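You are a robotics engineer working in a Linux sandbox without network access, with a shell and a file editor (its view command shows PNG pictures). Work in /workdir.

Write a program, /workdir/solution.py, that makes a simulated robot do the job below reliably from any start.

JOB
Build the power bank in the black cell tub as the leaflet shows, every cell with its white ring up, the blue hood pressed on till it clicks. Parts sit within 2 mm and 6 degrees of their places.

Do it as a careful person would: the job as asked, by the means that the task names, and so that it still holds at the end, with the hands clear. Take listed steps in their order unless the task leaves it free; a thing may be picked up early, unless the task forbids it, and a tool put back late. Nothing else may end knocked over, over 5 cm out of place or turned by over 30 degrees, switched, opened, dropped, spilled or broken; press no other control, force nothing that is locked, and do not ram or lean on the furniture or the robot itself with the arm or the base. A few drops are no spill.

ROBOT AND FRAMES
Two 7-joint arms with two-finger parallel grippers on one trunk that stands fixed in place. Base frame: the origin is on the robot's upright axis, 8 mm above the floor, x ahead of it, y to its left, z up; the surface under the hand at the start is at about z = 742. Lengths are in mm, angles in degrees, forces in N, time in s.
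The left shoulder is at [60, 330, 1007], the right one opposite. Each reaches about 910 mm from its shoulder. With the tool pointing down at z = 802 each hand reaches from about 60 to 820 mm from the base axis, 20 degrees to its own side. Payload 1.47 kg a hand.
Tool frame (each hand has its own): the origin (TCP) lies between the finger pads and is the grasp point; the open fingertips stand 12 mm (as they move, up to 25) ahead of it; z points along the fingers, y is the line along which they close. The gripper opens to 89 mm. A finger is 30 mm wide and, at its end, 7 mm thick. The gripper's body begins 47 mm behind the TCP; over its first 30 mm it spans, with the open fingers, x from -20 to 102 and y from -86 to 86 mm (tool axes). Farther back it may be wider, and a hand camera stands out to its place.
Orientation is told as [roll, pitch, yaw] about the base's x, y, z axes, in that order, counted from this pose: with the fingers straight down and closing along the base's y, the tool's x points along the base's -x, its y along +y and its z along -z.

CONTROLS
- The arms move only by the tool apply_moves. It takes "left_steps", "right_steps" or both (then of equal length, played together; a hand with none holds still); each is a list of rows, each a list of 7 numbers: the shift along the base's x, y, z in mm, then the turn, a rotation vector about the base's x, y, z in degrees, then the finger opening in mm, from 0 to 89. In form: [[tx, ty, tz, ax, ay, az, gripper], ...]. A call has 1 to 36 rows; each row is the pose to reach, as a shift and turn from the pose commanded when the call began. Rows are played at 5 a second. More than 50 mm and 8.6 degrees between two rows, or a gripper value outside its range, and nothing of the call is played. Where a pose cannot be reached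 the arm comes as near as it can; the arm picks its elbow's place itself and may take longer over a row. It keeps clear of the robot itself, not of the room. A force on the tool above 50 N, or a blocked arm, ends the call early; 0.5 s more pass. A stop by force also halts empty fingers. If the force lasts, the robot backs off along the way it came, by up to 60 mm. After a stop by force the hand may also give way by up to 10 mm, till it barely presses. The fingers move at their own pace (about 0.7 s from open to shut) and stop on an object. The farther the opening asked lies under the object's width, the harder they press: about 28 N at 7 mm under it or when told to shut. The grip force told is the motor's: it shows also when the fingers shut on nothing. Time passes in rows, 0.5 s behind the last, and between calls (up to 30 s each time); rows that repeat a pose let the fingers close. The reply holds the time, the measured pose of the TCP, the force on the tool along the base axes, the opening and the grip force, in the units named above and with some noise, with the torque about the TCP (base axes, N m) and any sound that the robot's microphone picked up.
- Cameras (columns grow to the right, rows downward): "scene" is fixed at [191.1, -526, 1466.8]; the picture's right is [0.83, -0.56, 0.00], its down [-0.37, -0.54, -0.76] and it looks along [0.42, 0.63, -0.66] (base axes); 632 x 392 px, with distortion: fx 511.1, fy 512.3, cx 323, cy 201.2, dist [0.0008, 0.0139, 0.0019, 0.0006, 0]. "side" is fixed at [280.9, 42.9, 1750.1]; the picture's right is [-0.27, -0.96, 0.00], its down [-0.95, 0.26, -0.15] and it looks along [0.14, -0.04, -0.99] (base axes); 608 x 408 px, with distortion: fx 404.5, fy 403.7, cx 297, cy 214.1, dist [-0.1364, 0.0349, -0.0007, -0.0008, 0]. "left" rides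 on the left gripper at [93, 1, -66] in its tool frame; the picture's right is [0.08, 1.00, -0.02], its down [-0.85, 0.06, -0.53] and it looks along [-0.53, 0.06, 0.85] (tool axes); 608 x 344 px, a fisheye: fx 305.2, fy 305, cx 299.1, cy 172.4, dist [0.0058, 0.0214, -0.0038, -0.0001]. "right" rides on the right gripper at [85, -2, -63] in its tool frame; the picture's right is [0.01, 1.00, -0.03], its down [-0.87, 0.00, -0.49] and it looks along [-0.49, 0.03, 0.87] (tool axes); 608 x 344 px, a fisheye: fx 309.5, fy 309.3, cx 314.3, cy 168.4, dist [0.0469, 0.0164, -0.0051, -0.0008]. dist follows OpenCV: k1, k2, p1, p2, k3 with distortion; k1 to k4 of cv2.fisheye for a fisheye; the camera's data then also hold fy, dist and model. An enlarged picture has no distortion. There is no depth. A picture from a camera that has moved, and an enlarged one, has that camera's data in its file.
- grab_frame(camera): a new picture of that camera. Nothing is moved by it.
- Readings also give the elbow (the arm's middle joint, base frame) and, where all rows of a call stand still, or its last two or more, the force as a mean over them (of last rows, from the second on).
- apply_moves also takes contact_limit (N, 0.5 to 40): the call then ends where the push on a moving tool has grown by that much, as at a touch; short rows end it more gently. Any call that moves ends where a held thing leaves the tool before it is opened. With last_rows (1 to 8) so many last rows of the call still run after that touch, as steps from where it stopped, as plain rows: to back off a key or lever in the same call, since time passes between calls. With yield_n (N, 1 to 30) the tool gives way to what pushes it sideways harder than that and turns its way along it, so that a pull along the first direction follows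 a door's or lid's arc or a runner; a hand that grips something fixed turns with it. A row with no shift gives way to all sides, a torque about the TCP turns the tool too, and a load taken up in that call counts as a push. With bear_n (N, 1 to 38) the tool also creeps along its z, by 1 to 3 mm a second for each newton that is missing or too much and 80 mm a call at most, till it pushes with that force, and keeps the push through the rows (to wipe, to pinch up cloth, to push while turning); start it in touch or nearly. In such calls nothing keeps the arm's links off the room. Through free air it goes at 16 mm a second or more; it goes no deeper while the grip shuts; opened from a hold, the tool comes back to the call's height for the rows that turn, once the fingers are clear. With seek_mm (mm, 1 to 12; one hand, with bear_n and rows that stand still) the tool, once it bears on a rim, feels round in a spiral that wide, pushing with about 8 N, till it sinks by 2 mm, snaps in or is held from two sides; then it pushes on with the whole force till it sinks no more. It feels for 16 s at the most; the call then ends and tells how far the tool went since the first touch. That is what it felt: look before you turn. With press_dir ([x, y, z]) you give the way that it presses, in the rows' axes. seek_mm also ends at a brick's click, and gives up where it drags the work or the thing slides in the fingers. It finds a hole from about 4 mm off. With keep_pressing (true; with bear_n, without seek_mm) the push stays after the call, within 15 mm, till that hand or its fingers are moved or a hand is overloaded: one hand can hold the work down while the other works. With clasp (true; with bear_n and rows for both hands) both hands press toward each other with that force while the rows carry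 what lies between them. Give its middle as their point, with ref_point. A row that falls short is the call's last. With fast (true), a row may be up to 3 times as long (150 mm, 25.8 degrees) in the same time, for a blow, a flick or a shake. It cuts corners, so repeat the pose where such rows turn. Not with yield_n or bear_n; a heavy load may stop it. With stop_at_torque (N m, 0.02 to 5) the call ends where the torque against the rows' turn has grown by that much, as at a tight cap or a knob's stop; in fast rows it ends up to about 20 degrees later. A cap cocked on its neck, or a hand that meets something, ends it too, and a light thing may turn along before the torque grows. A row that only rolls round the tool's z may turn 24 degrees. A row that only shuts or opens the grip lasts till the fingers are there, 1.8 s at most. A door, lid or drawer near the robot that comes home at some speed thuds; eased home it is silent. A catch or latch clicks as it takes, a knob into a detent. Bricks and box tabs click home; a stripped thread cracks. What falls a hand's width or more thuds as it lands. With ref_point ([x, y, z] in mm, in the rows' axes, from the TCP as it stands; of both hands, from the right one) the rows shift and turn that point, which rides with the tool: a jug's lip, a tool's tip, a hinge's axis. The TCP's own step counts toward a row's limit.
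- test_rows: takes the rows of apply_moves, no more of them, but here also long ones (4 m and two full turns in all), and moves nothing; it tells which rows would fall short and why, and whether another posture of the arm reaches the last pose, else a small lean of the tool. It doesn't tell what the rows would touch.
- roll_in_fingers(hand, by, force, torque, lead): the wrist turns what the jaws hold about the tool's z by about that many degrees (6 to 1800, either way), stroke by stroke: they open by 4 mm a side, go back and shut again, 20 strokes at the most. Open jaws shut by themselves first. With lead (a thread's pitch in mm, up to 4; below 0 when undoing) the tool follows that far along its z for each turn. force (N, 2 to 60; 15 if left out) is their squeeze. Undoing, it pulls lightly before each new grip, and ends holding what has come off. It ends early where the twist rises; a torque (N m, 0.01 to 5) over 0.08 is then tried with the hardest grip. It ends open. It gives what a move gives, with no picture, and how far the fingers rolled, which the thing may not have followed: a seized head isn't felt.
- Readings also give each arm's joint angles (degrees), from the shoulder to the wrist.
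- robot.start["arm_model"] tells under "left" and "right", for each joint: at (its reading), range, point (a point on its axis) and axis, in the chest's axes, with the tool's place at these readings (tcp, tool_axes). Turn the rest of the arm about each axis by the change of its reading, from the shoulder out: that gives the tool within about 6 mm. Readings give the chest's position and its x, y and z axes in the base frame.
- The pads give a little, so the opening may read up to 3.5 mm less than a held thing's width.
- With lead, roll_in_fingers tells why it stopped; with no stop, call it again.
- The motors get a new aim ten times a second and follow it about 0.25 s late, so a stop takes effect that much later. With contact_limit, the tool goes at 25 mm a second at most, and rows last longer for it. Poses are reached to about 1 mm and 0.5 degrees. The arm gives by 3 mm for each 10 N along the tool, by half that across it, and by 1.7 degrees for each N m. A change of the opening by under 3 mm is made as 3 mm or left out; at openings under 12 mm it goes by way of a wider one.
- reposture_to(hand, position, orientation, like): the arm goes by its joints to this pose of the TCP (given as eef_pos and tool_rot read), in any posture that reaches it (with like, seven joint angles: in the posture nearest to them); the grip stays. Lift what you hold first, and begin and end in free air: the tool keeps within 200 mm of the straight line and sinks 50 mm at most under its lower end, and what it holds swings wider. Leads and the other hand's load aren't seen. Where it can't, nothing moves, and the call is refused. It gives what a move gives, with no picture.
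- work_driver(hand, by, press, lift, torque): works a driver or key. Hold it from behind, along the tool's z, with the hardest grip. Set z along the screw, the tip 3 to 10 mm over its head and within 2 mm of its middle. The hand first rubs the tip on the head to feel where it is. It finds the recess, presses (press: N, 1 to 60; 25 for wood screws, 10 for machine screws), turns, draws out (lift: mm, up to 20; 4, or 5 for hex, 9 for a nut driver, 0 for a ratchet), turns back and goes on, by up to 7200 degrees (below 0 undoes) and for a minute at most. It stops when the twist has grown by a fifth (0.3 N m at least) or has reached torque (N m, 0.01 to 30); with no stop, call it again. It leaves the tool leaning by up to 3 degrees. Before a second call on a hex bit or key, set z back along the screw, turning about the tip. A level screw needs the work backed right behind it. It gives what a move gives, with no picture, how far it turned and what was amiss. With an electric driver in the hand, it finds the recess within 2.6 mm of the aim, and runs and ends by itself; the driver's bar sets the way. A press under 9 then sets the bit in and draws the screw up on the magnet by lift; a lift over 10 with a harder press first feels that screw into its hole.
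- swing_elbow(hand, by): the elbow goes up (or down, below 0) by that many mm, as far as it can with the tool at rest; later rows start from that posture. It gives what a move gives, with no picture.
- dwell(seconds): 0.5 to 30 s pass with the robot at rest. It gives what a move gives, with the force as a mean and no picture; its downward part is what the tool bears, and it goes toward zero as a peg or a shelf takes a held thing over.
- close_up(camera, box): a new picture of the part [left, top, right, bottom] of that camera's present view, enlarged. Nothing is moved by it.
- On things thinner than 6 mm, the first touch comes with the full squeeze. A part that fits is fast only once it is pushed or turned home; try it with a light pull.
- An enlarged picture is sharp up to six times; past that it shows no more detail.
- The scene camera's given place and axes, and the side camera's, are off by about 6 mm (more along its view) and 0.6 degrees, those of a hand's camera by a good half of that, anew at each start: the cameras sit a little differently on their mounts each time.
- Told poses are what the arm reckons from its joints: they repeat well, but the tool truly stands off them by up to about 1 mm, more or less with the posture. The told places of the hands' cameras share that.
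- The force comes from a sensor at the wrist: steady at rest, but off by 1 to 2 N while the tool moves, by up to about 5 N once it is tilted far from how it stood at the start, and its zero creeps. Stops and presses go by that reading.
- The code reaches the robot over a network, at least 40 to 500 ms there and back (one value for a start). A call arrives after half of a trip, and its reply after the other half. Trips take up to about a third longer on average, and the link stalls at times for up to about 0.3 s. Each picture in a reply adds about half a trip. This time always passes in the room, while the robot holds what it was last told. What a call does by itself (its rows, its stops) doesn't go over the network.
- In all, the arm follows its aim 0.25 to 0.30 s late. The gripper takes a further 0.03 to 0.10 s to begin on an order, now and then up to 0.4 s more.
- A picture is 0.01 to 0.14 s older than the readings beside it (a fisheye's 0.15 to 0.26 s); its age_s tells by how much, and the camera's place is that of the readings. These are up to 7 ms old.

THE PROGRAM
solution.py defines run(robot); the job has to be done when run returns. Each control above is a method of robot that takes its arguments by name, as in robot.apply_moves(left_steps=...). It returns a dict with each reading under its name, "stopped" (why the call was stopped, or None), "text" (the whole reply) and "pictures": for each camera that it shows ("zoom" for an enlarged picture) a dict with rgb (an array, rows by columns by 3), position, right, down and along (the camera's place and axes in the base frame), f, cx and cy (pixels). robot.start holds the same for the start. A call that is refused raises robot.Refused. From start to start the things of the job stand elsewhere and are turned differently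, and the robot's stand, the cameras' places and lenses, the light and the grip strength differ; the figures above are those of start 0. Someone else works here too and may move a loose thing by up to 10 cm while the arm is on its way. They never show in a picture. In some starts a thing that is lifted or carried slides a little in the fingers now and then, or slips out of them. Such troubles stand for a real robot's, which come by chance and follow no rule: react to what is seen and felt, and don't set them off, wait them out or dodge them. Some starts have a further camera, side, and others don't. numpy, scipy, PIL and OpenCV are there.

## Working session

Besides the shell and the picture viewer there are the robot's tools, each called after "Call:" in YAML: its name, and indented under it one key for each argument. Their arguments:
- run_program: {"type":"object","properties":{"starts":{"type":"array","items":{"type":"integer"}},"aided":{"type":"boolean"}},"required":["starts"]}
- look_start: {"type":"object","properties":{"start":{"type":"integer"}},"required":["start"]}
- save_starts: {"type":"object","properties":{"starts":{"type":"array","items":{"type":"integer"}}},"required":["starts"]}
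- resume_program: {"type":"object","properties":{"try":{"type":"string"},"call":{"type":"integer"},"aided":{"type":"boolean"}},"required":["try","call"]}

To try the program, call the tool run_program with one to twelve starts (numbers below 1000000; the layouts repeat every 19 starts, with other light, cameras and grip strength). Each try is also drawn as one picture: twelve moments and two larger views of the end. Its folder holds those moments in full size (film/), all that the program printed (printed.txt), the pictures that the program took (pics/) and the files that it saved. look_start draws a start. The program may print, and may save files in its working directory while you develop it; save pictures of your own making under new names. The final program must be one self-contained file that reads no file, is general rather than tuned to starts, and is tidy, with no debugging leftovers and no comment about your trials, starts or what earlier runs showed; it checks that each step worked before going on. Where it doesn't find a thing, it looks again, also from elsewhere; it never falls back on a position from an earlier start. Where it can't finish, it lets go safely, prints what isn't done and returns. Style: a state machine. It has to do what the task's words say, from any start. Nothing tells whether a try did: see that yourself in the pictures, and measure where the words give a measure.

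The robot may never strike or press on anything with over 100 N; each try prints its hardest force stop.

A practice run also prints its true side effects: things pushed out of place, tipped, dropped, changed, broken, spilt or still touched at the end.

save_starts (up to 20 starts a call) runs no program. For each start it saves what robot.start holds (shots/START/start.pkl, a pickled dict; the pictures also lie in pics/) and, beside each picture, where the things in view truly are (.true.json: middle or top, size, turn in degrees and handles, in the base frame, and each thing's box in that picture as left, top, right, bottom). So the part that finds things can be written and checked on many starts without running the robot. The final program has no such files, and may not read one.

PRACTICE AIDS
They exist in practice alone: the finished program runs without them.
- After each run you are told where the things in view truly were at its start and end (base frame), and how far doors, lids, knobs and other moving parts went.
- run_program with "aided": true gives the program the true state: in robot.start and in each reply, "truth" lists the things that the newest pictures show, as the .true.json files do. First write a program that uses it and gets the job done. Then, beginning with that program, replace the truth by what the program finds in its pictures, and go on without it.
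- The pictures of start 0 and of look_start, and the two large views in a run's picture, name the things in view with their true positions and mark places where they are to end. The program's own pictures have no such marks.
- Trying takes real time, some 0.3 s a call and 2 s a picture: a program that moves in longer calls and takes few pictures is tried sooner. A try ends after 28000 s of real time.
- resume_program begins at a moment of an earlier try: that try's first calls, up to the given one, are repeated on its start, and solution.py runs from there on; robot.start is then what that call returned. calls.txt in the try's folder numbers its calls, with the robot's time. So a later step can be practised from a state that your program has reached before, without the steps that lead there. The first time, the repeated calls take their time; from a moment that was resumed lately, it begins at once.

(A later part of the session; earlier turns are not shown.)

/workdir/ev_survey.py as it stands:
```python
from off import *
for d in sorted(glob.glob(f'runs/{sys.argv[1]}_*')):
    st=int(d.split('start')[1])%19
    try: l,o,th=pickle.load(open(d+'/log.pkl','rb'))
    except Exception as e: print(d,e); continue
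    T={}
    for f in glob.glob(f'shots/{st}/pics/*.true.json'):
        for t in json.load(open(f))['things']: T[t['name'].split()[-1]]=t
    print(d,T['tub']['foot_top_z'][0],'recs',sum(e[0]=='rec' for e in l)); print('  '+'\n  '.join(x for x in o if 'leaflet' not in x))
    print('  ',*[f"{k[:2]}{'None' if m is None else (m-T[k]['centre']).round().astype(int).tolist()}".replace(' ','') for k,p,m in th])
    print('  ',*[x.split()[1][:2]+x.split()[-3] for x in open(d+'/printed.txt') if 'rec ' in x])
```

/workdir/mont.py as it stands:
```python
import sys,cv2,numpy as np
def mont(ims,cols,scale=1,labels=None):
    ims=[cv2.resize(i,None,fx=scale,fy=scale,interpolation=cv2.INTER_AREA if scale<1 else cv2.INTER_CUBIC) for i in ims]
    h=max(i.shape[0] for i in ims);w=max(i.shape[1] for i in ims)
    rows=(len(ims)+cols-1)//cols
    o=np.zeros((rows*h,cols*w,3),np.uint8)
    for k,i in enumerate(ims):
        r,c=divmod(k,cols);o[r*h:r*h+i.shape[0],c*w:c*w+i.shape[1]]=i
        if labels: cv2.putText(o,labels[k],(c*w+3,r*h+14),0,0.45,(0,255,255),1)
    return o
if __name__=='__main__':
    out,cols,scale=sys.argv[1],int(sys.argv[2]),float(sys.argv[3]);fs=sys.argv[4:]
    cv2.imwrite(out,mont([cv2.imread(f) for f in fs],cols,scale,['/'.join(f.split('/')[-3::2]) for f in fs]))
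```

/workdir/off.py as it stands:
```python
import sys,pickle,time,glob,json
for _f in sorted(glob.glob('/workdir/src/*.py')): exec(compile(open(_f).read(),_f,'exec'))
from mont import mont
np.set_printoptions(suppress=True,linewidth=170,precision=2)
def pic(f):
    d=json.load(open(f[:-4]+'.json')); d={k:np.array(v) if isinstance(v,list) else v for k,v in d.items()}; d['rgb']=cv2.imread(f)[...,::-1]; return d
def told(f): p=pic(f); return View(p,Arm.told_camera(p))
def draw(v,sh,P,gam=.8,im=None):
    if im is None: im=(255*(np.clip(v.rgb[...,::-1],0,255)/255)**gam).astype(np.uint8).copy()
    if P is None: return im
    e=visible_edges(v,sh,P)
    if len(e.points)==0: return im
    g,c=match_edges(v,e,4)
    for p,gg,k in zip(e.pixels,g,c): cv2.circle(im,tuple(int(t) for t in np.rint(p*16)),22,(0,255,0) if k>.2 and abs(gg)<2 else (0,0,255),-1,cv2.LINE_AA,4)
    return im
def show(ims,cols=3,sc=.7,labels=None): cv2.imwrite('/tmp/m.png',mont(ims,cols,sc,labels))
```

```bash
cd /workdir; python3 ev_survey.py 008; python3 mont.py /tmp/m.png 2 1 runs/008*/leaflet.png
```

```text
runs/008_start13 760.0 recs 22
  left [ 0.3 -4.4 -0.2] [-0.33  0.17 -0.05] felt -0.35 mid [500.2 217.  826. ] s 0.9313 table 759.5
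  right [2.  1.6 3.6] [0.18 0.08 0.24] felt -0.03 mid [500.6 218.  826.2] s 0.9327 table 759.5
   ho[-1,1,1] tu[-1,1,0] fr[-1,0,3] bo[-1,1,3] bu[-1,0,-4] ga[-1,1,3]
   ho0.95 tu0.75 fr0.54 fr0.26 fr0.32 fr0.26 bo0.96 bu0.97 ga1.00 fr0.54 fr0.29 fr0.26 fr0.21 fr0.21 fr0.29 fr0.35 fr0.12 fr0.24 fr0.14 fr0.25 fr0.23 fr0.95
runs/008_start18 [Errno 2] No such file or directory: 'runs/008_start18/log.pkl'
runs/008_start4 759.0 recs 9
  left [-0.   0.7 -6. ] [ 0.21  0.2  -0.22] felt 1.13 mid [667.9  63.9 831.2] s 1.0124 table 759.4
  right CALFAIL
   ho[3,0,1] tu[2,0,2] fr[2,2,4] bo[1,2,4] bu[4,-1,-2] ga[-204,-166,1]
   ho0.86 tu0.81 fr0.31 fr0.32 fr0.94 bo0.93 bu0.99 ga0.50 ga0.83
runs/008_start7 754.0 recs 6
  left FEELFAIL
  left [-2.   0.5  2. ] [0.09 0.33 0.05] felt 0.00 mid [522.9  99.  821.5] s 0.9284 table 755.2
  right [-0.5 -2.9  3.4] [-0.05  0.06 -0.27] felt 0.67 mid [522.4  97.2 820.9] s 0.9278 table 754.6
   ho[0,1,1] tu[0,0,0] fr[0,0,4] bo[-2,1,4] bu[2,0,-4] ga[-1,0,3]
   ho0.93 tu0.80 fr0.95 bo0.96 bu1.00 ga1.00
```

View /tmp/m.png

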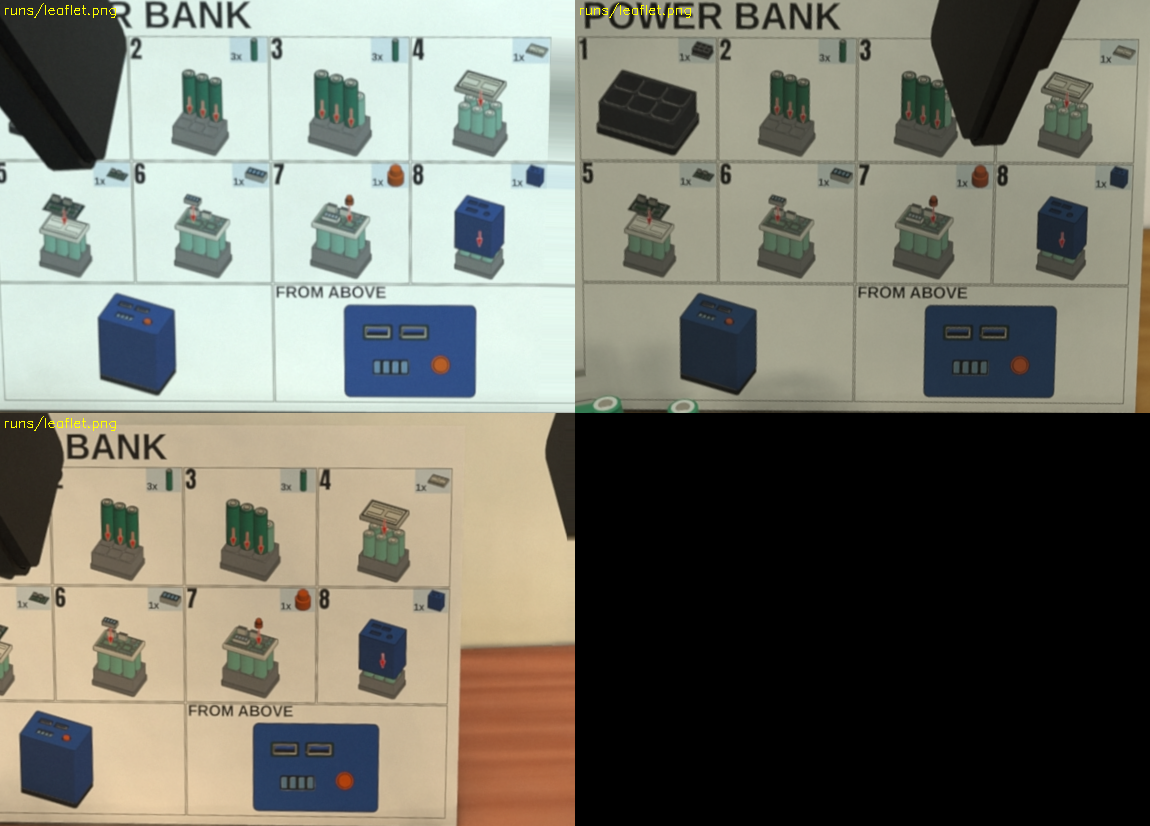

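```bash
cd /workdir && ls && wc -l src/* && cat src/10_geometry.py src/20_shapes.py
```

```text
cal1.py
cal8.pkl
dims.py
dims2.py
dims3.py
ev_survey.py
mont.py
off.py
ortho.py
pics
runs
shots
solution.py
src
start0
summ.py
t_prop.py
t_survey.py
xlib.py
   93 src/10_geometry.py
   91 src/20_shapes.py
  293 src/30_vision.py
  203 src/40_arm.py
  224 src/50_bench.py
  904 total
"""Builds the power bank: six cells, contact frame, board, gauge, button and hood go onto the cell tub.

Lengths are in mm and angles in degrees. A pose is a 4 x 4 matrix in the base frame. Each part's own
frame has its origin in the middle of its foot and z up, as the part stands in the finished bank.
"""
import itertools
from collections import namedtuple

import cv2
import numpy as np
from scipy import ndimage
from scipy.optimize import least_squares
from scipy.spatial.transform import Rotation

X, Y, Z = np.eye(3)
HANDS = ("left", "right")
DOWN = np.diag([-1.0, 1.0, -1.0])


# ---------------------------------------------------------------- geometry

def turn(vector):
    return Rotation.from_rotvec(np.asarray(vector, float), degrees=True).as_matrix()


def turn_vector(matrix):
    return Rotation.from_matrix(matrix[:3, :3]).as_rotvec(degrees=True)


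def pose(position=(0, 0, 0), axes=np.eye(3)):
    result = np.eye(4)
    result[:3, :3], result[:3, 3] = axes, position
    return result


def inverse(p):
    return pose(-p[:3, :3].T @ p[:3, 3], p[:3, :3].T)


def apply(p, points):
    return np.asarray(points, float) @ p[:3, :3].T + p[:3, 3]


def shifted(p, by):
    return pose(p[:3, 3] + by, p[:3, :3])


def unit(v):
    return v / np.maximum(np.linalg.norm(v, axis=-1, keepdims=True), 1e-9)


def length(v):
    return float(np.linalg.norm(v))


def angle_between(a, b):
    return float(np.degrees(np.arccos(np.clip(unit(a) @ unit(b), -1, 1))))


def heading(v):
    return float(np.degrees(np.arctan2(v[1], v[0])))


def swing(a, b):
    """The rotation vector of the shortest turn from direction a to direction b."""
    return unit(np.cross(a, b)) * angle_between(a, b)


def rounded_rectangle(half_x, half_y, radius):
    steps = 9 if radius > 2 else 3
    corners = []
    for quarter, (sx, sy) in enumerate([(1, 1), (-1, 1), (-1, -1), (1, -1)]):
        a = (quarter + np.linspace(0.002, 0.998, steps)) * np.pi / 2
        middle = [sx * (half_x - radius), sy * (half_y - radius)]
        corners.append(middle + radius * np.c_[np.cos(a), np.sin(a)])
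    return np.concatenate(corners)


def box(low, high, place=np.eye(4)):
    """A box as five rows: its three axes, its middle and its half sizes."""
    low, high = np.minimum(low, high), np.maximum(low, high)
    return np.vstack([place[:3, :3].T, apply(place, (low + high) / 2), (high - low) / 2])


def box_gaps(first, second):
    """For each box of the first list: a lower bound on its distance to the boxes of the second."""
    a, b = np.broadcast_arrays(np.array(first)[:, None], np.array(second)[None])
    crossed = np.cross(a[:, :, :3, None], b[:, :, None, :3]).reshape(*a.shape[:2], 9, 3)
    axes = np.concatenate([a[:, :, :3], b[:, :, :3], unit(crossed + 1e-7)], axis=2)
    gaps = np.abs(axes @ (a[:, :, 3] - b[:, :, 3])[..., None])
    for c in (a, b):
        gaps -= np.abs(axes @ c[:, :, :3].swapaxes(2, 3)) @ c[:, :, 4, :, None]
    return gaps[..., 0].max(2).min(1)


# ---------------------------------------------------------------- the parts' shapes

# A body is an upright prism whose outline shows against its background by its hue. A mark is a flat
# figure that is told from its surroundings by its hue. Both are rounded rectangles seen from above.
Body = namedtuple("Body", "hue x y half_x half_y radius foot top bevel")
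Mark = namedtuple("Mark", "hue x y half_x half_y radius z facing", defaults=(1,))

CELL_LENGTH, RACK_PITCH, RACK_FLOOR = 65.0, 48.4, 6.0
POCKETS = [(x, y) for y in (10.2, -10.2) for x in (-20.4, 0.0, 20.4)]
PORTS = [(-17.0, 10.0), (2.0, 10.0)]
GAUGE_SEAT, BUTTON_SEAT = (-10.0, -8.5), (16.0, -7.0)


def fence(hue, x, y, half_x, half_y, foot, top, wall=1.3):
    return [Body(hue, x + s * (half_x - wall / 2), y, wall / 2, half_y, 0.2, foot, top, 0.25) for s in (-1, 1)] \
        + [Body(hue, x, y + s * (half_y - wall / 2), half_x, wall / 2, 0.2, foot, top, 0.25) for s in (-1, 1)]


DRAWINGS = {
    "tub": [Body("dark", 0, 0, 34.5, 24.3, 3.0, 0, 8.8, 0.4), Body("dark", 0, 0, 32.6, 22.4, 1.1, 1.0, 30.0, 0.4)]
    + [Mark("dark", x, y, 9.45, 9.45, 4.1, 29.8) for x, y in POCKETS]
    + [Mark("bright", x, y, 4.55, 4.55, 4.55, 3.2) for x, y in POCKETS],
    "cell": [Body("green", 0, 0, 9.2, 9.2, 9.2, 0, 64.7, 0.6), Mark("white", 0, 0, 7.0, 7.0, 7.0, 64.9)],
    "cell top": [Body("green", 0, 0, 9.2, 9.2, 9.2, -3, -0.3, 0.6), Mark("white", 0, 0, 7.0, 7.0, 7.0, -0.1)],
    "frame": [Body("bright", 0, 0, 32.45, 22.25, 1.8, 0, 7.0, 0.4), Mark("grey", 0, 0, 3.5, 6.7, 0.1, 7.3)]
    + [Mark("grey", 0, y, 25.0, 3.5, 0.1, 7.3) for y in (-10.2, 10.2)] + fence("bright", 0, 0, 29.6, 19.6, 7.0, 9.2),
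    "board": [Body(None, 0, 0, 28.0, 18.0, 1.3, 0, 1.6, 0.1), Mark("green", 0, 0, 27.9, 17.9, 1.3, 1.6),
              Body(None, 20.0, 10.5, 4.3, 4.3, 1.0, 1.6, 5.6, 0.3)]
    + [Body("bright", x, y, 6.6, 2.9, 0.5, 1.6, 11.6, 0.2) for x, y in PORTS]
    + [Mark("blue", x, y + 1.06, 5.35, 1.03, 0.1, 11.6) for x, y in PORTS]
    + fence("black", *GAUGE_SEAT, 12.55, 7.05, 1.6, 4.3) + fence("black", *BUTTON_SEAT, 7.05, 7.05, 1.6, 4.3),
    "gauge": [Body("bright", 0, 0, 11.0, 5.5, 0.5, 0, 7.5, 0.2), Mark("dark", 0, 0, 10.43, 4.94, 0.1, 7.5)]
    + [Mark("bright", 4.78 * x, 0, 1.52, 3.0, 0.5, 7.5) for x in (-1.5, -0.5, 0.5, 1.5)],
    "button": [Body("orange", 0, 0, 5.5, 5.5, 5.5, 0, 7.9, 0.6), Body("orange", 0, 0, 3.7, 3.7, 3.7, 7.0, 12.6, 0.7)],
    "hood": [Body("blue", 0, 0, 34.5, 24.3, 2.9, 0, 74.6, 0.45), Mark("dark", 0, 0, 33.0, 22.9, 1.5, 0, -1)]
    + [Mark("hole", x, y, 7.85, 4.1, 0.5, 74.1) for x, y in PORTS]
    + [Mark("hole", *GAUGE_SEAT, 9.6, 3.9, 0.5, 74.1), Mark("hole", *BUTTON_SEAT, 4.95, 4.95, 4.95, 74.1)],
}


def moved_drawing(drawing, x, y, z):
    heights = {Body: ("foot", "top"), Mark: ("z",)}
    return [item._replace(x=item.x + x, y=item.y + y, **{name: getattr(item, name) + z for name in heights[type(item)]})
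            for item in drawing]


class Prism:
    """A body at a given scale: its corners, and the planes that bound it."""

    def __init__(self, body, scale=1.0):
        self.hue = body.hue
        x, y, half_x, half_y, radius, foot, top, bevel = np.array(body[1:], float) * scale
        wide = rounded_rectangle(half_x, half_y, radius) + [x, y]
        narrow = (wide - [x, y]) * [1 - bevel / half_x, 1 - bevel / half_y] + [x, y]
        layers = [(narrow, foot), (wide, foot + bevel), (wide, top - bevel), (narrow, top)]
        self.corners = np.concatenate([np.c_[ring, np.full(len(ring), z)] for ring, z in layers])
        a = np.linspace(0, 2 * np.pi, 16 if radius > 2 else 4, endpoint=False)
        self.normals = np.r_[np.c_[np.cos(a), np.sin(a), 0 * a], [Z, -Z]]
        self.offsets = (self.corners @ self.normals.T).max(0)

    def pierce(self, eye, points, grow=0.0):
        """Where the rays from the eye enter the prism (1 is at the point); infinite for those that miss."""
        slope = (points - eye) @ self.normals.T
        slope[np.abs(slope) < 1e-9] = 1e-9
        at = (self.offsets + grow - self.normals @ eye) / slope
        enter = np.where(slope < 0, at, 0).max(1)
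        leave = np.where(slope > 0, at, np.inf).min(1)
        return np.where(enter < leave, enter, np.inf)


class Shape:
    def __init__(self, drawing, scale):
        self.prisms = [Prism(item, scale) for item in drawing if isinstance(item, Body)]
        self.marks = []
        for mark in (item for item in drawing if isinstance(item, Mark)):
            ring = rounded_rectangle(mark.half_x, mark.half_y, mark.radius) + [mark.x, mark.y]
            self.marks.append((mark.hue, np.c_[ring, np.full(len(ring), mark.z)] * scale, mark.facing))
        self.corners = np.concatenate([prism.corners for prism in self.prisms])
        low, high = self.corners.min(0), self.corners.max(0)
        self.middle, self.half, self.height = (low + high) / 2, (high - low) / 2, high[2]
        self.size = 2 * length(self.half)

    def boxes(self, place):
        return [box(prism.corners.min(0), prism.corners.max(0), place) for prism in self.prisms]

    def resting(self, x, y, level, axes):
        """The pose with these axes, the middle over x, y and the lowest point on the level."""
        middle = axes @ self.middle
        return pose([x - middle[0], y - middle[1], level - (self.corners @ axes[2]).min()], axes)
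```

```bash
cd /workdir && cat src/30_vision.py src/40_arm.py
```

```text
# ---------------------------------------------------------------- pictures and model fitting

def hue_value(hue, rgb):
    """How much a colour is of the given hue; a clear edge makes a step of about 1."""
    r, g, b = rgb[..., 0], rgb[..., 1], rgb[..., 2]
    total = r + g + b + 24
    if hue in ("bright", "dark", "grey"):
        return np.log(total) * {"bright": 4.0, "dark": -5.0, "grey": -16.0}[hue]
    if hue in ("green", "white"):
        return (g - r) / total * (12.0 if hue == "green" else -10.0)
    if hue == "black":
        return -3.0 * np.log(g + 8)
    if hue == "hole":
        return -3.0 * np.log(np.maximum(b - r, 0) + 12)
    return (b - r if hue == "blue" else r - g) / total * 8.0


class View:
    """A picture with its camera's pose. Blinds are (prism, pose) pairs that may hide what is looked for."""

    def __init__(self, picture, camera, blinds=()):
        self.picture, self.camera, self.blinds = picture, camera, list(blinds)
        self.rgb = picture["rgb"].astype(np.float32)
        self.f = picture["f"]
        self.focal = np.array([self.f, picture.get("fy", self.f)])
        self.centre = np.array([picture["cx"], picture["cy"]])
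        self.fisheye = np.array(picture["dist"], float) if picture.get("model") == "fisheye" else None
        self.extent = np.array(self.rgb.shape[1::-1])

    @property
    def eye(self):
        return self.camera[:3, 3]

    def project(self, points):
        q = (np.asarray(points, float) - self.eye) @ self.camera[:3, :3]
        if self.fisheye is None:
            return q[..., :2] / np.maximum(q[..., 2:], 1e-3) * self.focal + self.centre
        off = np.maximum(np.linalg.norm(q[..., :2], axis=-1, keepdims=True), 1e-9)
        a = np.minimum(np.arctan2(off, q[..., 2:]), 1.4)
        bent = a * (1 + sum(k * a ** (2 * i + 2) for i, k in enumerate(self.fisheye)))
        return q[..., :2] / off * bent * self.focal + self.centre

    def rays(self, pixels):
        flat = (np.asarray(pixels, float).reshape(-1, 2) - self.centre) / self.focal
        if self.fisheye is not None:
            flat = cv2.fisheye.undistortPoints(flat[:, None], np.eye(3), self.fisheye)[:, 0]
        return unit(np.c_[flat, np.ones(len(flat))]) @ self.camera[:3, :3].T

    def on_level(self, pixels, z):
        rays = self.rays(pixels)
        return self.eye + rays * ((z - self.eye[2]) / np.minimum(rays[:, 2:], -1e-3))

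    def shows(self, pixels, border=3):
        return ((pixels >= border) & (pixels < self.extent - 1 - border)).all(-1)

    def pixels_per_mm(self, point):
        reach = point - self.eye
        return self.f / (reach @ self.camera[:3, 2] if self.fisheye is None else length(reach))

    def sample(self, pixels, image=None):
        pixels = pixels.astype(np.float32)
        return cv2.remap(self.rgb if image is None else image, pixels[..., 0], pixels[..., 1],
                         cv2.INTER_LINEAR, borderMode=cv2.BORDER_REPLICATE)


Edges = namedtuple("Edges", "points pixels normals hues figures")


def walk(view, loop, spacing):
    """Evenly spaced points of a closed convex line, with its outward normals in the picture."""
    loop = np.r_[loop, loop[:1]]
    flat = view.project(loop)
    steps = np.diff(flat, axis=0)
    run = np.r_[0, np.cumsum(np.linalg.norm(steps, axis=1) + 1e-9)]
    count = int(np.clip(run[-1] / spacing, 8, 240))
    at = (np.arange(count) + 0.5) * run[-1] / count
    side = np.searchsorted(run, at) - 1
    share = ((at - run[side]) / (run[side + 1] - run[side]))[:, None]
    normals = unit(steps[side] @ [[0, 1], [-1, 0]])
    normals *= np.sign(((flat[side] - flat.mean(0)) * normals).sum())
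    return loop[side] * (1 - share) + loop[side + 1] * share, normals


def visible_edges(view, shape, place, count=60):
    """Points on the outlines and marks of a shape that the view should show."""
    spacing = max(2.5, shape.size * view.pixels_per_mm(place[:3, 3]) / count)
    back = inverse(place)
    eye = apply(back, view.eye)
    figures = []
    for index, prism in enumerate(shape.prisms):
        if prism.hue:
            corners = apply(place, prism.corners)
            hull = cv2.convexHull(view.project(corners).astype(np.float32), returnPoints=False)[:, 0]
            figures.append((*walk(view, corners[hull], spacing), prism.hue, index))
    for index, (hue, loop, facing) in enumerate(shape.marks, len(shape.prisms)):
        if unit(eye - loop[0])[2] * facing > 0.2:
            figures.append((*walk(view, apply(place, loop), spacing), hue, index))
    points, normals = (np.concatenate([figure[i] for figure in figures]) for i in (0, 1))
    hues, owner = (np.concatenate([[figure[i]] * len(figure[0]) for figure in figures]) for i in (2, 3))
    pixels, local = view.project(points), apply(back, points)
    near = 1 - 1.2 / np.linalg.norm(points - view.eye, axis=1)
    seen = view.shows(pixels)
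    for index, prism in enumerate(shape.prisms):
        enter = prism.pierce(eye, local)
        inside = (local @ prism.normals.T < prism.offsets + 0.2).all(1) & (owner >= len(shape.prisms))
        merges = (hues == prism.hue) & (owner < len(shape.prisms)) & np.isfinite(enter)
        seen &= (owner == index) | ~((enter < near) & ~inside | merges)
        sunk = inside & (local[:, 2] < prism.offsets[-2] - 5) & (eye[2] > local[:, 2])
        if sunk.any():
            mouth = eye + (local[sunk] - eye) * np.minimum(enter[sunk], 1)[:, None]
            middles = np.array([shape.marks[i - len(shape.prisms)][1].mean(0) for i in owner[sunk]])
            seen[sunk] &= np.abs(mouth - middles)[:, :2].max(1) < 8
    for prism, where in view.blinds:
        back = inverse(where)
        seen &= prism.pierce(apply(back, view.eye), apply(back, points), 0.5) > 1
    return Edges(points[seen], pixels[seen], normals[seen], hues[seen], owner[seen])


def match_edges(view, edges, reach):
    """For each model edge point: how many pixels outward the picture has that edge, and how clear it is."""
    step = max(0.5, reach / 20)
    along = np.arange(-np.ceil(reach / step) - 6, np.ceil(reach / step) + 7) * step
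    lines = edges.pixels[:, None] + edges.normals[:, None] * along[:, None]
    aside = edges.normals[:, None] @ [[0, 1], [-1, 0]]
    profile = np.mean([view.sample(lines + aside * k) for k in (-2, -1, 0, 1, 2)], 0)
    slope = np.linalg.norm(ndimage.gaussian_filter1d(profile, 1.6, axis=1, order=1), axis=2)
    profile = ndimage.uniform_filter1d(profile, 3, axis=1)
    value = np.zeros(slope.shape)
    for hue in set(edges.hues):
        value[edges.hues == hue] = hue_value(hue, profile[edges.hues == hue])
    contrast = value[:, :-10] - value[:, 10:]
    before, here, after, along = slope[:, 4:-6], slope[:, 5:-5], slope[:, 6:-4], along[5:-5]
    peak = here >= ndimage.maximum_filter1d(slope, 7, axis=1)[:, 5:-5]
    merit = np.where(peak, np.tanh(contrast), 0) * np.exp(-0.5 * (along / reach) ** 2)
    best = np.arange(len(merit)), merit.argmax(1)
    fine = 0.5 * (after[best] - before[best]) / np.maximum(2 * here[best] - before[best] - after[best], 1e-6)
    clear = np.clip((contrast[best] - 0.25) / 0.5, 0, 1) * peak[best]
    return along[best[1]] + np.clip(fine, -1, 1) * step, clear


Fit = namedtuple("Fit", "pose score seen")
NO_FIT = Fit(None, 0.0, 0)


def fit_pose(views, shape, guess, spread, reaches=(2.0, 1.0, 0.5), axes=np.eye(3), start=None):
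    """Moves a shape till its edges lie on those of the pictures.

    spread tells how far the guess may be off: three shifts and three turns, in the given axes.
    The score is the share of the expected edges that were found.
    """
    place = (guess if start is None else start).copy()
    prior = np.r_[1 / np.asarray(spread, float), 2.0, 2.0]
    bloom, score, count = np.zeros(2), 0.0, 0
    for reach in (*reaches, reaches[-1]):
        middle = apply(place, shape.middle)
        rows, gaps, weights, units = [], [], [], []
        for view in views:
            edges = visible_edges(view, shape, place)
            if len(edges.points) < 8:
                continue
            per_mm = view.pixels_per_mm(middle)
            gap, clear = match_edges(view, edges, max(2.5, reach * per_mm))
            moved = np.stack([view.project(edges.points + 0.1 * axis) - edges.pixels for axis in (X, Y, Z)], 1)
            shift = 10 * (moved * edges.normals[:, None]).sum(2)
            lighter = np.isin(edges.hues, ("bright", "white")) * 1.0 - np.isin(edges.hues, ("dark", "black"))
            coloured = np.isin(edges.hues, ("green", "blue", "orange"))
            rows.append(np.c_[shift @ axes, np.radians(np.cross(edges.points - middle, shift)) @ axes, lighter, coloured])
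            gaps.append(gap)
            weights.append(clear)
            units.append(np.full(len(gap), max(per_mm, 4.0)))
        if not rows:
            return NO_FIT
        rows, gaps, weights, units = map(np.concatenate, (rows, gaps, weights, units))
        gaps = gaps - rows[:, 6:] @ bloom
        state = np.r_[(middle - apply(guess, shape.middle)) @ axes, turn_vector(place @ inverse(guess)) @ axes, bloom]
        change, trust = np.zeros(8), 40 * len(views) / len(gaps) / (0.25 + (0.04 * units) ** 2)
        for tolerance in np.geomspace(reach, max(reach / 5, 0.12), 6):
            w = trust * weights / (1 + ((gaps - rows @ change) / (tolerance * units)) ** 2) ** 2
            change = np.linalg.solve(rows.T @ (rows * w[:, None]) + np.diag(prior ** 2),
                                     rows.T @ (gaps * w) - state * prior ** 2)
        spin = turn(axes @ change[3:6])
        place = pose(middle + axes @ change[:3] + spin @ (place[:3, 3] - middle), spin @ place[:3, :3])
        bloom += change[6:]
        score, count = np.mean((weights > 0.2) & (np.abs(gaps - rows @ change) < 0.35 * units)), len(gaps)
    return Fit(place, float(score), count)


def search(view, shape, guesses, radius, keep=3):
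    """Slides each guess over the picture, up to radius away on its level; gives the best few poses."""
    grain = float(np.clip(shape.size / 45, 0.6, 1.6))
    per_mm = view.pixels_per_mm(guesses[0][:3, 3])
    shrink = min(1.0, 1.5 / (grain * per_mm))
    small = cv2.resize(view.rgb, None, fx=shrink, fy=shrink, interpolation=cv2.INTER_AREA)
    span = int(np.ceil(radius * per_mm * shrink))
    windows, results = {}, []
    for guess in guesses:
        edges = visible_edges(view, shape, guess, 24)
        if len(edges.points) < 12:
            continue
        total = 0
        for hue in set(edges.hues):
            if hue not in windows:
                value = np.pad(hue_value(hue, cv2.GaussianBlur(small, (0, 0), 0.6)), span + 4, mode="edge")
                windows[hue] = np.lib.stride_tricks.sliding_window_view(value, (2 * span + 1,) * 2)
            at, out = (edges.pixels[edges.hues == hue] + 0.5) * shrink + 3.5, edges.normals[edges.hues == hue]
            inner, outer = np.rint(at - 1.3 * out).astype(int), np.rint(at + 1.1 * out).astype(int)
            step = windows[hue][inner[:, 1], inner[:, 0]] - windows[hue][outer[:, 1], outer[:, 0]]
            total = total + np.clip(step, -0.5, 1).sum(0)
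        row, column = np.unravel_index(total.argmax(), total.shape)
        middle = apply(guess, shape.middle)
        pixel = view.project(middle) + np.array([column - span, row - span]) / shrink
        results.append((total.max() / (len(edges.points) + 4), shifted(guess, view.on_level(pixel, middle[2])[0] - middle)))
    return [place for _, place in sorted(results, key=lambda result: -result[0])[:keep]]


class Plan:
    """A picture redrawn as a map of one level of the work area."""
    LOW, HIGH, GRAIN = np.array([160.0, -480.0]), np.array([960.0, 420.0]), 1.5

    def __init__(self, view, level, hidden=(), walls=()):
        x, y = np.meshgrid(*(np.arange(a, b, self.GRAIN) for a, b in zip(self.LOW, self.HIGH)), indexing="ij")
        self.points = np.dstack([x, y, np.full(x.shape, level)])
        pixels = view.project(self.points)
        mask = np.ones(view.rgb.shape[:2], np.uint8)
        for corners in [*hidden, *(apply(where, prism.corners) for prism, where in view.blinds)]:
            cv2.fillConvexPoly(mask, cv2.convexHull(np.rint(view.project(corners)).astype(np.int32)), 0)
        self.rgb = view.sample(pixels)
        self.open = view.shows(pixels) & (view.sample(pixels, cv2.erode(mask, np.ones((5, 5)))) > 0)
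        for wall in walls:
            self.open &= (self.points - wall[3]) @ wall[0] < -wall[4, 0] - 3

    def patches(self, hue, size, count, near):
        """The places where a patch of that hue and size stands out most; those near the given point count more."""
        rgb = cv2.GaussianBlur(self.rgb, (0, 0), 0.8)
        if hue == "striped":
            value = 8 * np.sqrt(np.abs(cv2.cornerMinEigenVal(np.log(self.rgb[..., 2] + 20), 9)))
        elif hue == "bright":
            value = np.log(rgb[..., 1:].min(2) + 8)
        elif hue == "dark":
            value = -np.log(cv2.erode(rgb, np.ones((5, 5))).max(2) + 8)
        elif hue == "green":
            value = np.clip(hue_value(hue, rgb), 1.0, 2.2) * np.clip(1 + 3 * hue_value(hue, rgb[..., ::-1]), 0, 1)
            value = np.maximum(value, 1.0)
        else:
            value = np.maximum(hue_value(hue, rgb), 1.3)
        cells = size / self.GRAIN
        window = np.ones((int(min(cells, 60) * 1.2) + 5,) * 2, np.uint8)
        peaks = cv2.morphologyEx(value, cv2.MORPH_TOPHAT, window) * self.open
        peaks = cv2.GaussianBlur(peaks, (0, 0), cells / 4, borderType=cv2.BORDER_CONSTANT)
        rows, columns = np.nonzero((peaks >= ndimage.maximum_filter(peaks, int(cells))) & (peaks > 0.03))
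        points = self.points[rows, columns]
        merit = peaks[rows, columns] / (1 + (np.linalg.norm((points - near)[:, :2], axis=1) / 250) ** 2)
        return points[np.argsort(-merit)[:count]]

    def leaflet_foot(self):
        """The two ends of the nearest long, straight edge that has white paper behind it, or None."""
        low, high = self.rgb.min(2), self.rgb.max(2)
        paper = (low > 0.55 * np.percentile(low[self.open], 98)) & (low > 0.68 * high) & self.open
        paper = cv2.morphologyEx(paper.astype(np.uint8), cv2.MORPH_CLOSE, np.ones((5, 5)))
        labels, _ = ndimage.label(paper)
        paper = (np.bincount(labels.ravel())[labels] * self.GRAIN ** 2 > 7000) & (labels > 0)
        first = paper.argmax(0)
        edge = self.points[first, np.arange(len(first)), :2][first * self.GRAIN > 300]
        best = edge[:0]
        for a in np.radians(np.arange(-35, 36)):
            depth = edge @ [np.cos(a), np.sin(a)]
            on_line = np.abs(depth[:, None] - depth) < 4
            if len(edge) and on_line.sum(1).max() > len(best):
                best = edge[on_line[on_line.sum(1).argmax()]]
        return (best[0], best[-1]) if len(best) * self.GRAIN > 150 else None


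def white_rings(view, middle, half=130, grain=0.6):
    """The white rings with a green rim on the level of that middle, the clearest first."""
    x, y = np.meshgrid(*[np.arange(-half, half, grain)] * 2)
    points = middle + np.dstack([x, y, 0 * x])
    rgb = cv2.GaussianBlur(view.sample(view.project(points)), (0, 0), 0.7)
    red, green = np.log(rgb[..., 0] + 8), hue_value("green", rgb)
    merit = np.zeros(red.shape)
    ways = [np.array([np.sin(a), np.cos(a)]) / grain for a in np.linspace(0, 2 * np.pi, 16, endpoint=False)]
    for radius in (5.6, 6.2, 6.8, 7.4, 8.0):
        total = 0
        for way in ways:
            inner, outer = (np.rint(way * (radius + off)).astype(int) for off in (-1.2, 1.0))
            step = np.minimum(3 * (np.roll(red, inner, (0, 1)) - np.roll(red, outer, (0, 1))),
                              2 * (np.roll(green, outer, (0, 1)) - np.roll(green, inner, (0, 1))))
            total = total + np.clip(step, -1, 1) / len(ways)
        merit = np.maximum(merit, total)
    smooth = cv2.GaussianBlur(merit, (0, 0), 1.0)
    peaks = (smooth >= ndimage.maximum_filter(smooth, int(20 / grain))) & (merit > 0.75)
    return points[peaks][np.argsort(-smooth[peaks])]


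# ---------------------------------------------------------------- the arms

OPEN = 89.0


class Blocked(Exception):
    """A move can't be made, or was cut short."""


class Slipped(Exception):
    """The held part has left the fingers."""


class Stuck(Exception):
    """The job can't be carried on."""


def tip_reach(opening):
    """How far the fingertips stand ahead of the TCP; they swing on links."""
    return np.sqrt(55.0 ** 2 - ((opening - 17.9) / 2) ** 2) - 29.9


def finger_spans(opening):
    """Both fingers' thin ends and thick roots, each as two opposite corners in the tool frame."""
    tip, half = tip_reach(opening), opening / 2
    return [([-15, side * half, tip - back], [15, side * (half + thick), tip - front])
            for thick, front, back in ((7, 0, 18), (15, 18, 45)) for side in (-1, 1)]


def lean_and_yaw(p):
    lean = swing(-Z, p[:3, 2])
    return lean, heading(-(turn(-lean) @ p[:3, 0]))


def between(start, end, stride, rounds=0):
    """Poses from start to end: the tool's lean and yaw change evenly, the yaw by the short way plus rounds."""
    (lean0, yaw0), (lean1, yaw1) = lean_and_yaw(start), lean_and_yaw(end)
    spin = (yaw1 - yaw0 + 180) % 360 - 180 + 360 * rounds
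    way = end[:3, 3] - start[:3, 3]
    count = int(max(1, np.ceil(length(way) / stride), np.ceil((abs(spin) + length(lean1 - lean0)) / 7.5)))
    return [pose(start[:3, 3] + way * k, turn(lean0 + (lean1 - lean0) * k) @ turn(Z * (yaw0 + spin * k)) @ DOWN)
            for k in np.arange(1, count + 1) / count]


class Arm:
    def __init__(self, robot, name):
        self.robot, self.name, self.side = robot, name, 1 if name == "left" else -1
        self.reading = robot.start
        self.shoulder = np.array(robot.start["chest position"]) + robot.start["arm_model"][name]["point"][0]
        self.aim, self.opening, self.holding = self.tool, OPEN, False
        self.lens = robot.start["pictures"].get(name) or robot.grab_frame(camera=name)["pictures"][name]
        self.told_mount = inverse(self.tool) @ self.told_camera(self.lens)
        self.mount = self.told_mount
        self.heard = ""

    @property
    def tool(self):
        axes = Rotation.from_euler("xyz", self.reading[self.name + "_tool_rot"], degrees=True).as_matrix()
        return pose(self.reading[self.name + "_eef_pos"], axes @ DOWN)

    @property
    def width(self):
        return self.reading[self.name + "_grip_width"]

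    @property
    def force(self):
        return np.array(self.reading[self.name + "_contact_force"])

    def posture(self, p):
        """With the elbow up: the wrist's distance from the shoulder, its bend, and the tool's roll from its stop."""
        z = p[:3, 2]
        forearm = unit((p[:3, 3] - self.shoulder) * [1, 1, 0])
        for _ in range(4):
            back = -unit(forearm - (forearm @ z) * z)
            wrist = p[:3, 3] - 247 * z + 76 * back - self.shoulder
            stretch = length(wrist)
            corner = np.arccos(np.clip((stretch ** 2 + 351 ** 2 - 298 ** 2) / (2 * 351 * stretch), -1, 1))
            slope = np.arcsin(wrist[2] / stretch) - corner - np.radians(12.75)
            forearm = unit(wrist * [1, 1, 0]) * np.cos(slope) + Z * np.sin(slope)
        roll = np.degrees(np.arctan2(np.cross(back, p[:3, 0]) @ z, back @ p[:3, 0])) % 360
        return stretch, angle_between(forearm, z), roll

    def strain(self, p):
        """0 for an easy pose, rising toward the arm's limits, infinite beyond them."""
        stretch, bend, roll = self.posture(p)
        margins = np.array([(640 - stretch) / 70, (stretch - 170) / 90, (bend - 18) / 20, (145 - bend) / 25,
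                            (min(roll, 360 - roll) - 14) / 30])
        return np.inf if margins.min() < 0 else float((np.maximum(1 - margins, 0) ** 2).sum())

    def facing(self, position, roll):
        """The upright tool pose at that place, rolled that far from the stop at which the camera faces the shoulder."""
        yaw = heading(np.asarray(position) - self.shoulder) + self.side * roll
        return pose(position, turn(Z * yaw) @ DOWN)

    def boxes(self, p, opening):
        """The hand as boxes: the fingers' ends first, then their roots, links, body, wrist and camera."""
        camera, links = self.told_mount[:3, 3], opening / 2 + 42
        spans = finger_spans(opening) + [
            ([-18, 12 - links, -47], [18, links - 12, tip_reach(opening) - 45]), ([-22, -links, -95], [22, links, -47]),
            ([-40, -55, -160], [40, 55, -77]), ([-50, -50, -300], [50, 50, -150]),
            (camera - [22, 22, 30], camera + [22, 22, 20]), ([30, -10, -150], [camera[0] + 5, 10, -80])]
        return [box(low, high, p) for low, high in spans]

    def rows(self, path):
        return [[*map(float, p[:3, 3] - self.aim[:3, 3]), *map(float, turn_vector(p @ inverse(self.aim))),
                 float(self.opening)] for p in path]

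    def play(self, path, **options):
        """Runs through the poses; tells whether the arm was stopped on the way."""
        for first in range(0, len(path), 36):
            piece = path[first:first + 36]
            try:
                self.note(self.robot.apply_moves(**{self.name + "_steps": self.rows(piece)}, **options))
            except self.robot.Refused as refusal:
                raise Blocked(str(refusal)) from refusal
            stopped, tool, goal = self.reading["stopped"], self.tool, piece[-1]
            miss, twist = tool[:3, 3] - goal[:3, 3], turn_vector(tool @ inverse(goal))
            short = length(miss) > 4 or length(twist) > 2.5
            self.aim = tool if stopped or short else pose(goal[:3, 3] + miss / 2, turn(twist / 2) @ goal[:3, :3])
            if self.holding and self.width < self.holding:
                self.holding = False
                raise Slipped()
            if stopped or short:
                if options:
                    return True
                raise Blocked(stopped or "the arm fell short")
        return False

    def note(self, reply):
        self.reading = reply
        self.heard += " ".join(line for line in reply["text"].lower().splitlines() if "click" in line)

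    def pause(self, seconds=0.5):
        self.note(self.robot.dwell(seconds=seconds))

    def line(self, *targets, stride=35.0, settle=0, **options):
        path = [self.aim]
        for target in targets:
            path += between(path[-1], target, stride)
        return self.play(path[1:] + [path[-1]] * settle, **options)

    def grip(self, opening):
        self.opening = float(np.clip(opening, 0, OPEN))
        self.play([self.aim] * 3)

    def reaches(self, path):
        rows = self.rows(path[::-max(3, len(path) // 30)][::-1])
        return "fall short" not in self.robot.test_rows(**{self.name + "_steps": rows})["text"]

    def travel(self, target, height, settle=3):
        """Goes up to the height, across and down to the target, turning the way that the last joint allows."""
        up, over = (shifted(p, Z * max(0, height - p[2, 3])) for p in (self.aim, target))
        rise, sink = between(self.aim, up, 30), between(over, target, 30)
        roll = 180 - self.side * self.reading[self.name + "_joint angles"][6]

        def roll_miss(path):
            rolls = np.unwrap([roll] + [self.posture(p)[2] for p in path[::-2][::-1]], period=360)
            return abs(rolls[-1] - 180)

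        ways = sorted((between(up, over, 40, rounds) for rounds in (0, 1, -1)), key=roll_miss)
        for way in ways[:2]:
            if self.reaches(rise + way + sink):
                self.play(rise + way + sink + [target] * settle)
                return
        self.line(shifted(up, 50 * Z))
        angles = Rotation.from_matrix(target[:3, :3] @ DOWN).as_euler("xyz", degrees=True)
        try:
            self.note(self.robot.reposture_to(hand=self.name, position=(over[:3, 3] + 50 * Z).tolist(),
                                              orientation=angles.tolist()))
        except self.robot.Refused as refusal:
            raise Blocked(str(refusal)) from refusal
        self.aim = self.tool
        self.line(target, settle=settle)

    @staticmethod
    def told_camera(picture):
        axes = Rotation.from_matrix(np.array([picture["right"], picture["down"], picture["along"]]).T)
        return pose(picture["position"], axes.as_matrix())

    def view(self, picture):
        tool = self.told_camera(picture) @ inverse(self.told_mount)
        fingers = []
        links = [([-15, side * self.width / 2, -60], [15, side * (self.width / 2 + 35), tip_reach(self.width) - 42])
                 for side in (-1, 1)]
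        for low, high in finger_spans(self.width) + links:
            (x, y, z), (half_x, half_y, half_z) = box(low, high)[3:]
            fingers.append((Prism(Body(None, x, y, half_x + 1, half_y, 0.1, z - half_z, z + half_z, 0.1)), tool))
        view = View(picture, tool @ self.mount, fingers)
        view.tool = tool
        return view

    def look(self):
        return self.view(self.robot.grab_frame(camera=self.name)["pictures"][self.name])

    def close_up(self, point, size):
        """An enlarged picture of what lies within that size round the point."""
        wide = View(self.lens, self.tool @ self.mount)
        half = float(np.clip(size / 2 * wide.pixels_per_mm(point), 36, wide.extent.min() / 2 - 1))
        middle = np.clip(wide.project(point), half, wide.extent - half)
        frame = [int(v) for v in (*(middle - half), *(middle + half))]
        return self.view(self.robot.close_up(camera=self.name, box=frame)["pictures"]["zoom"])
```

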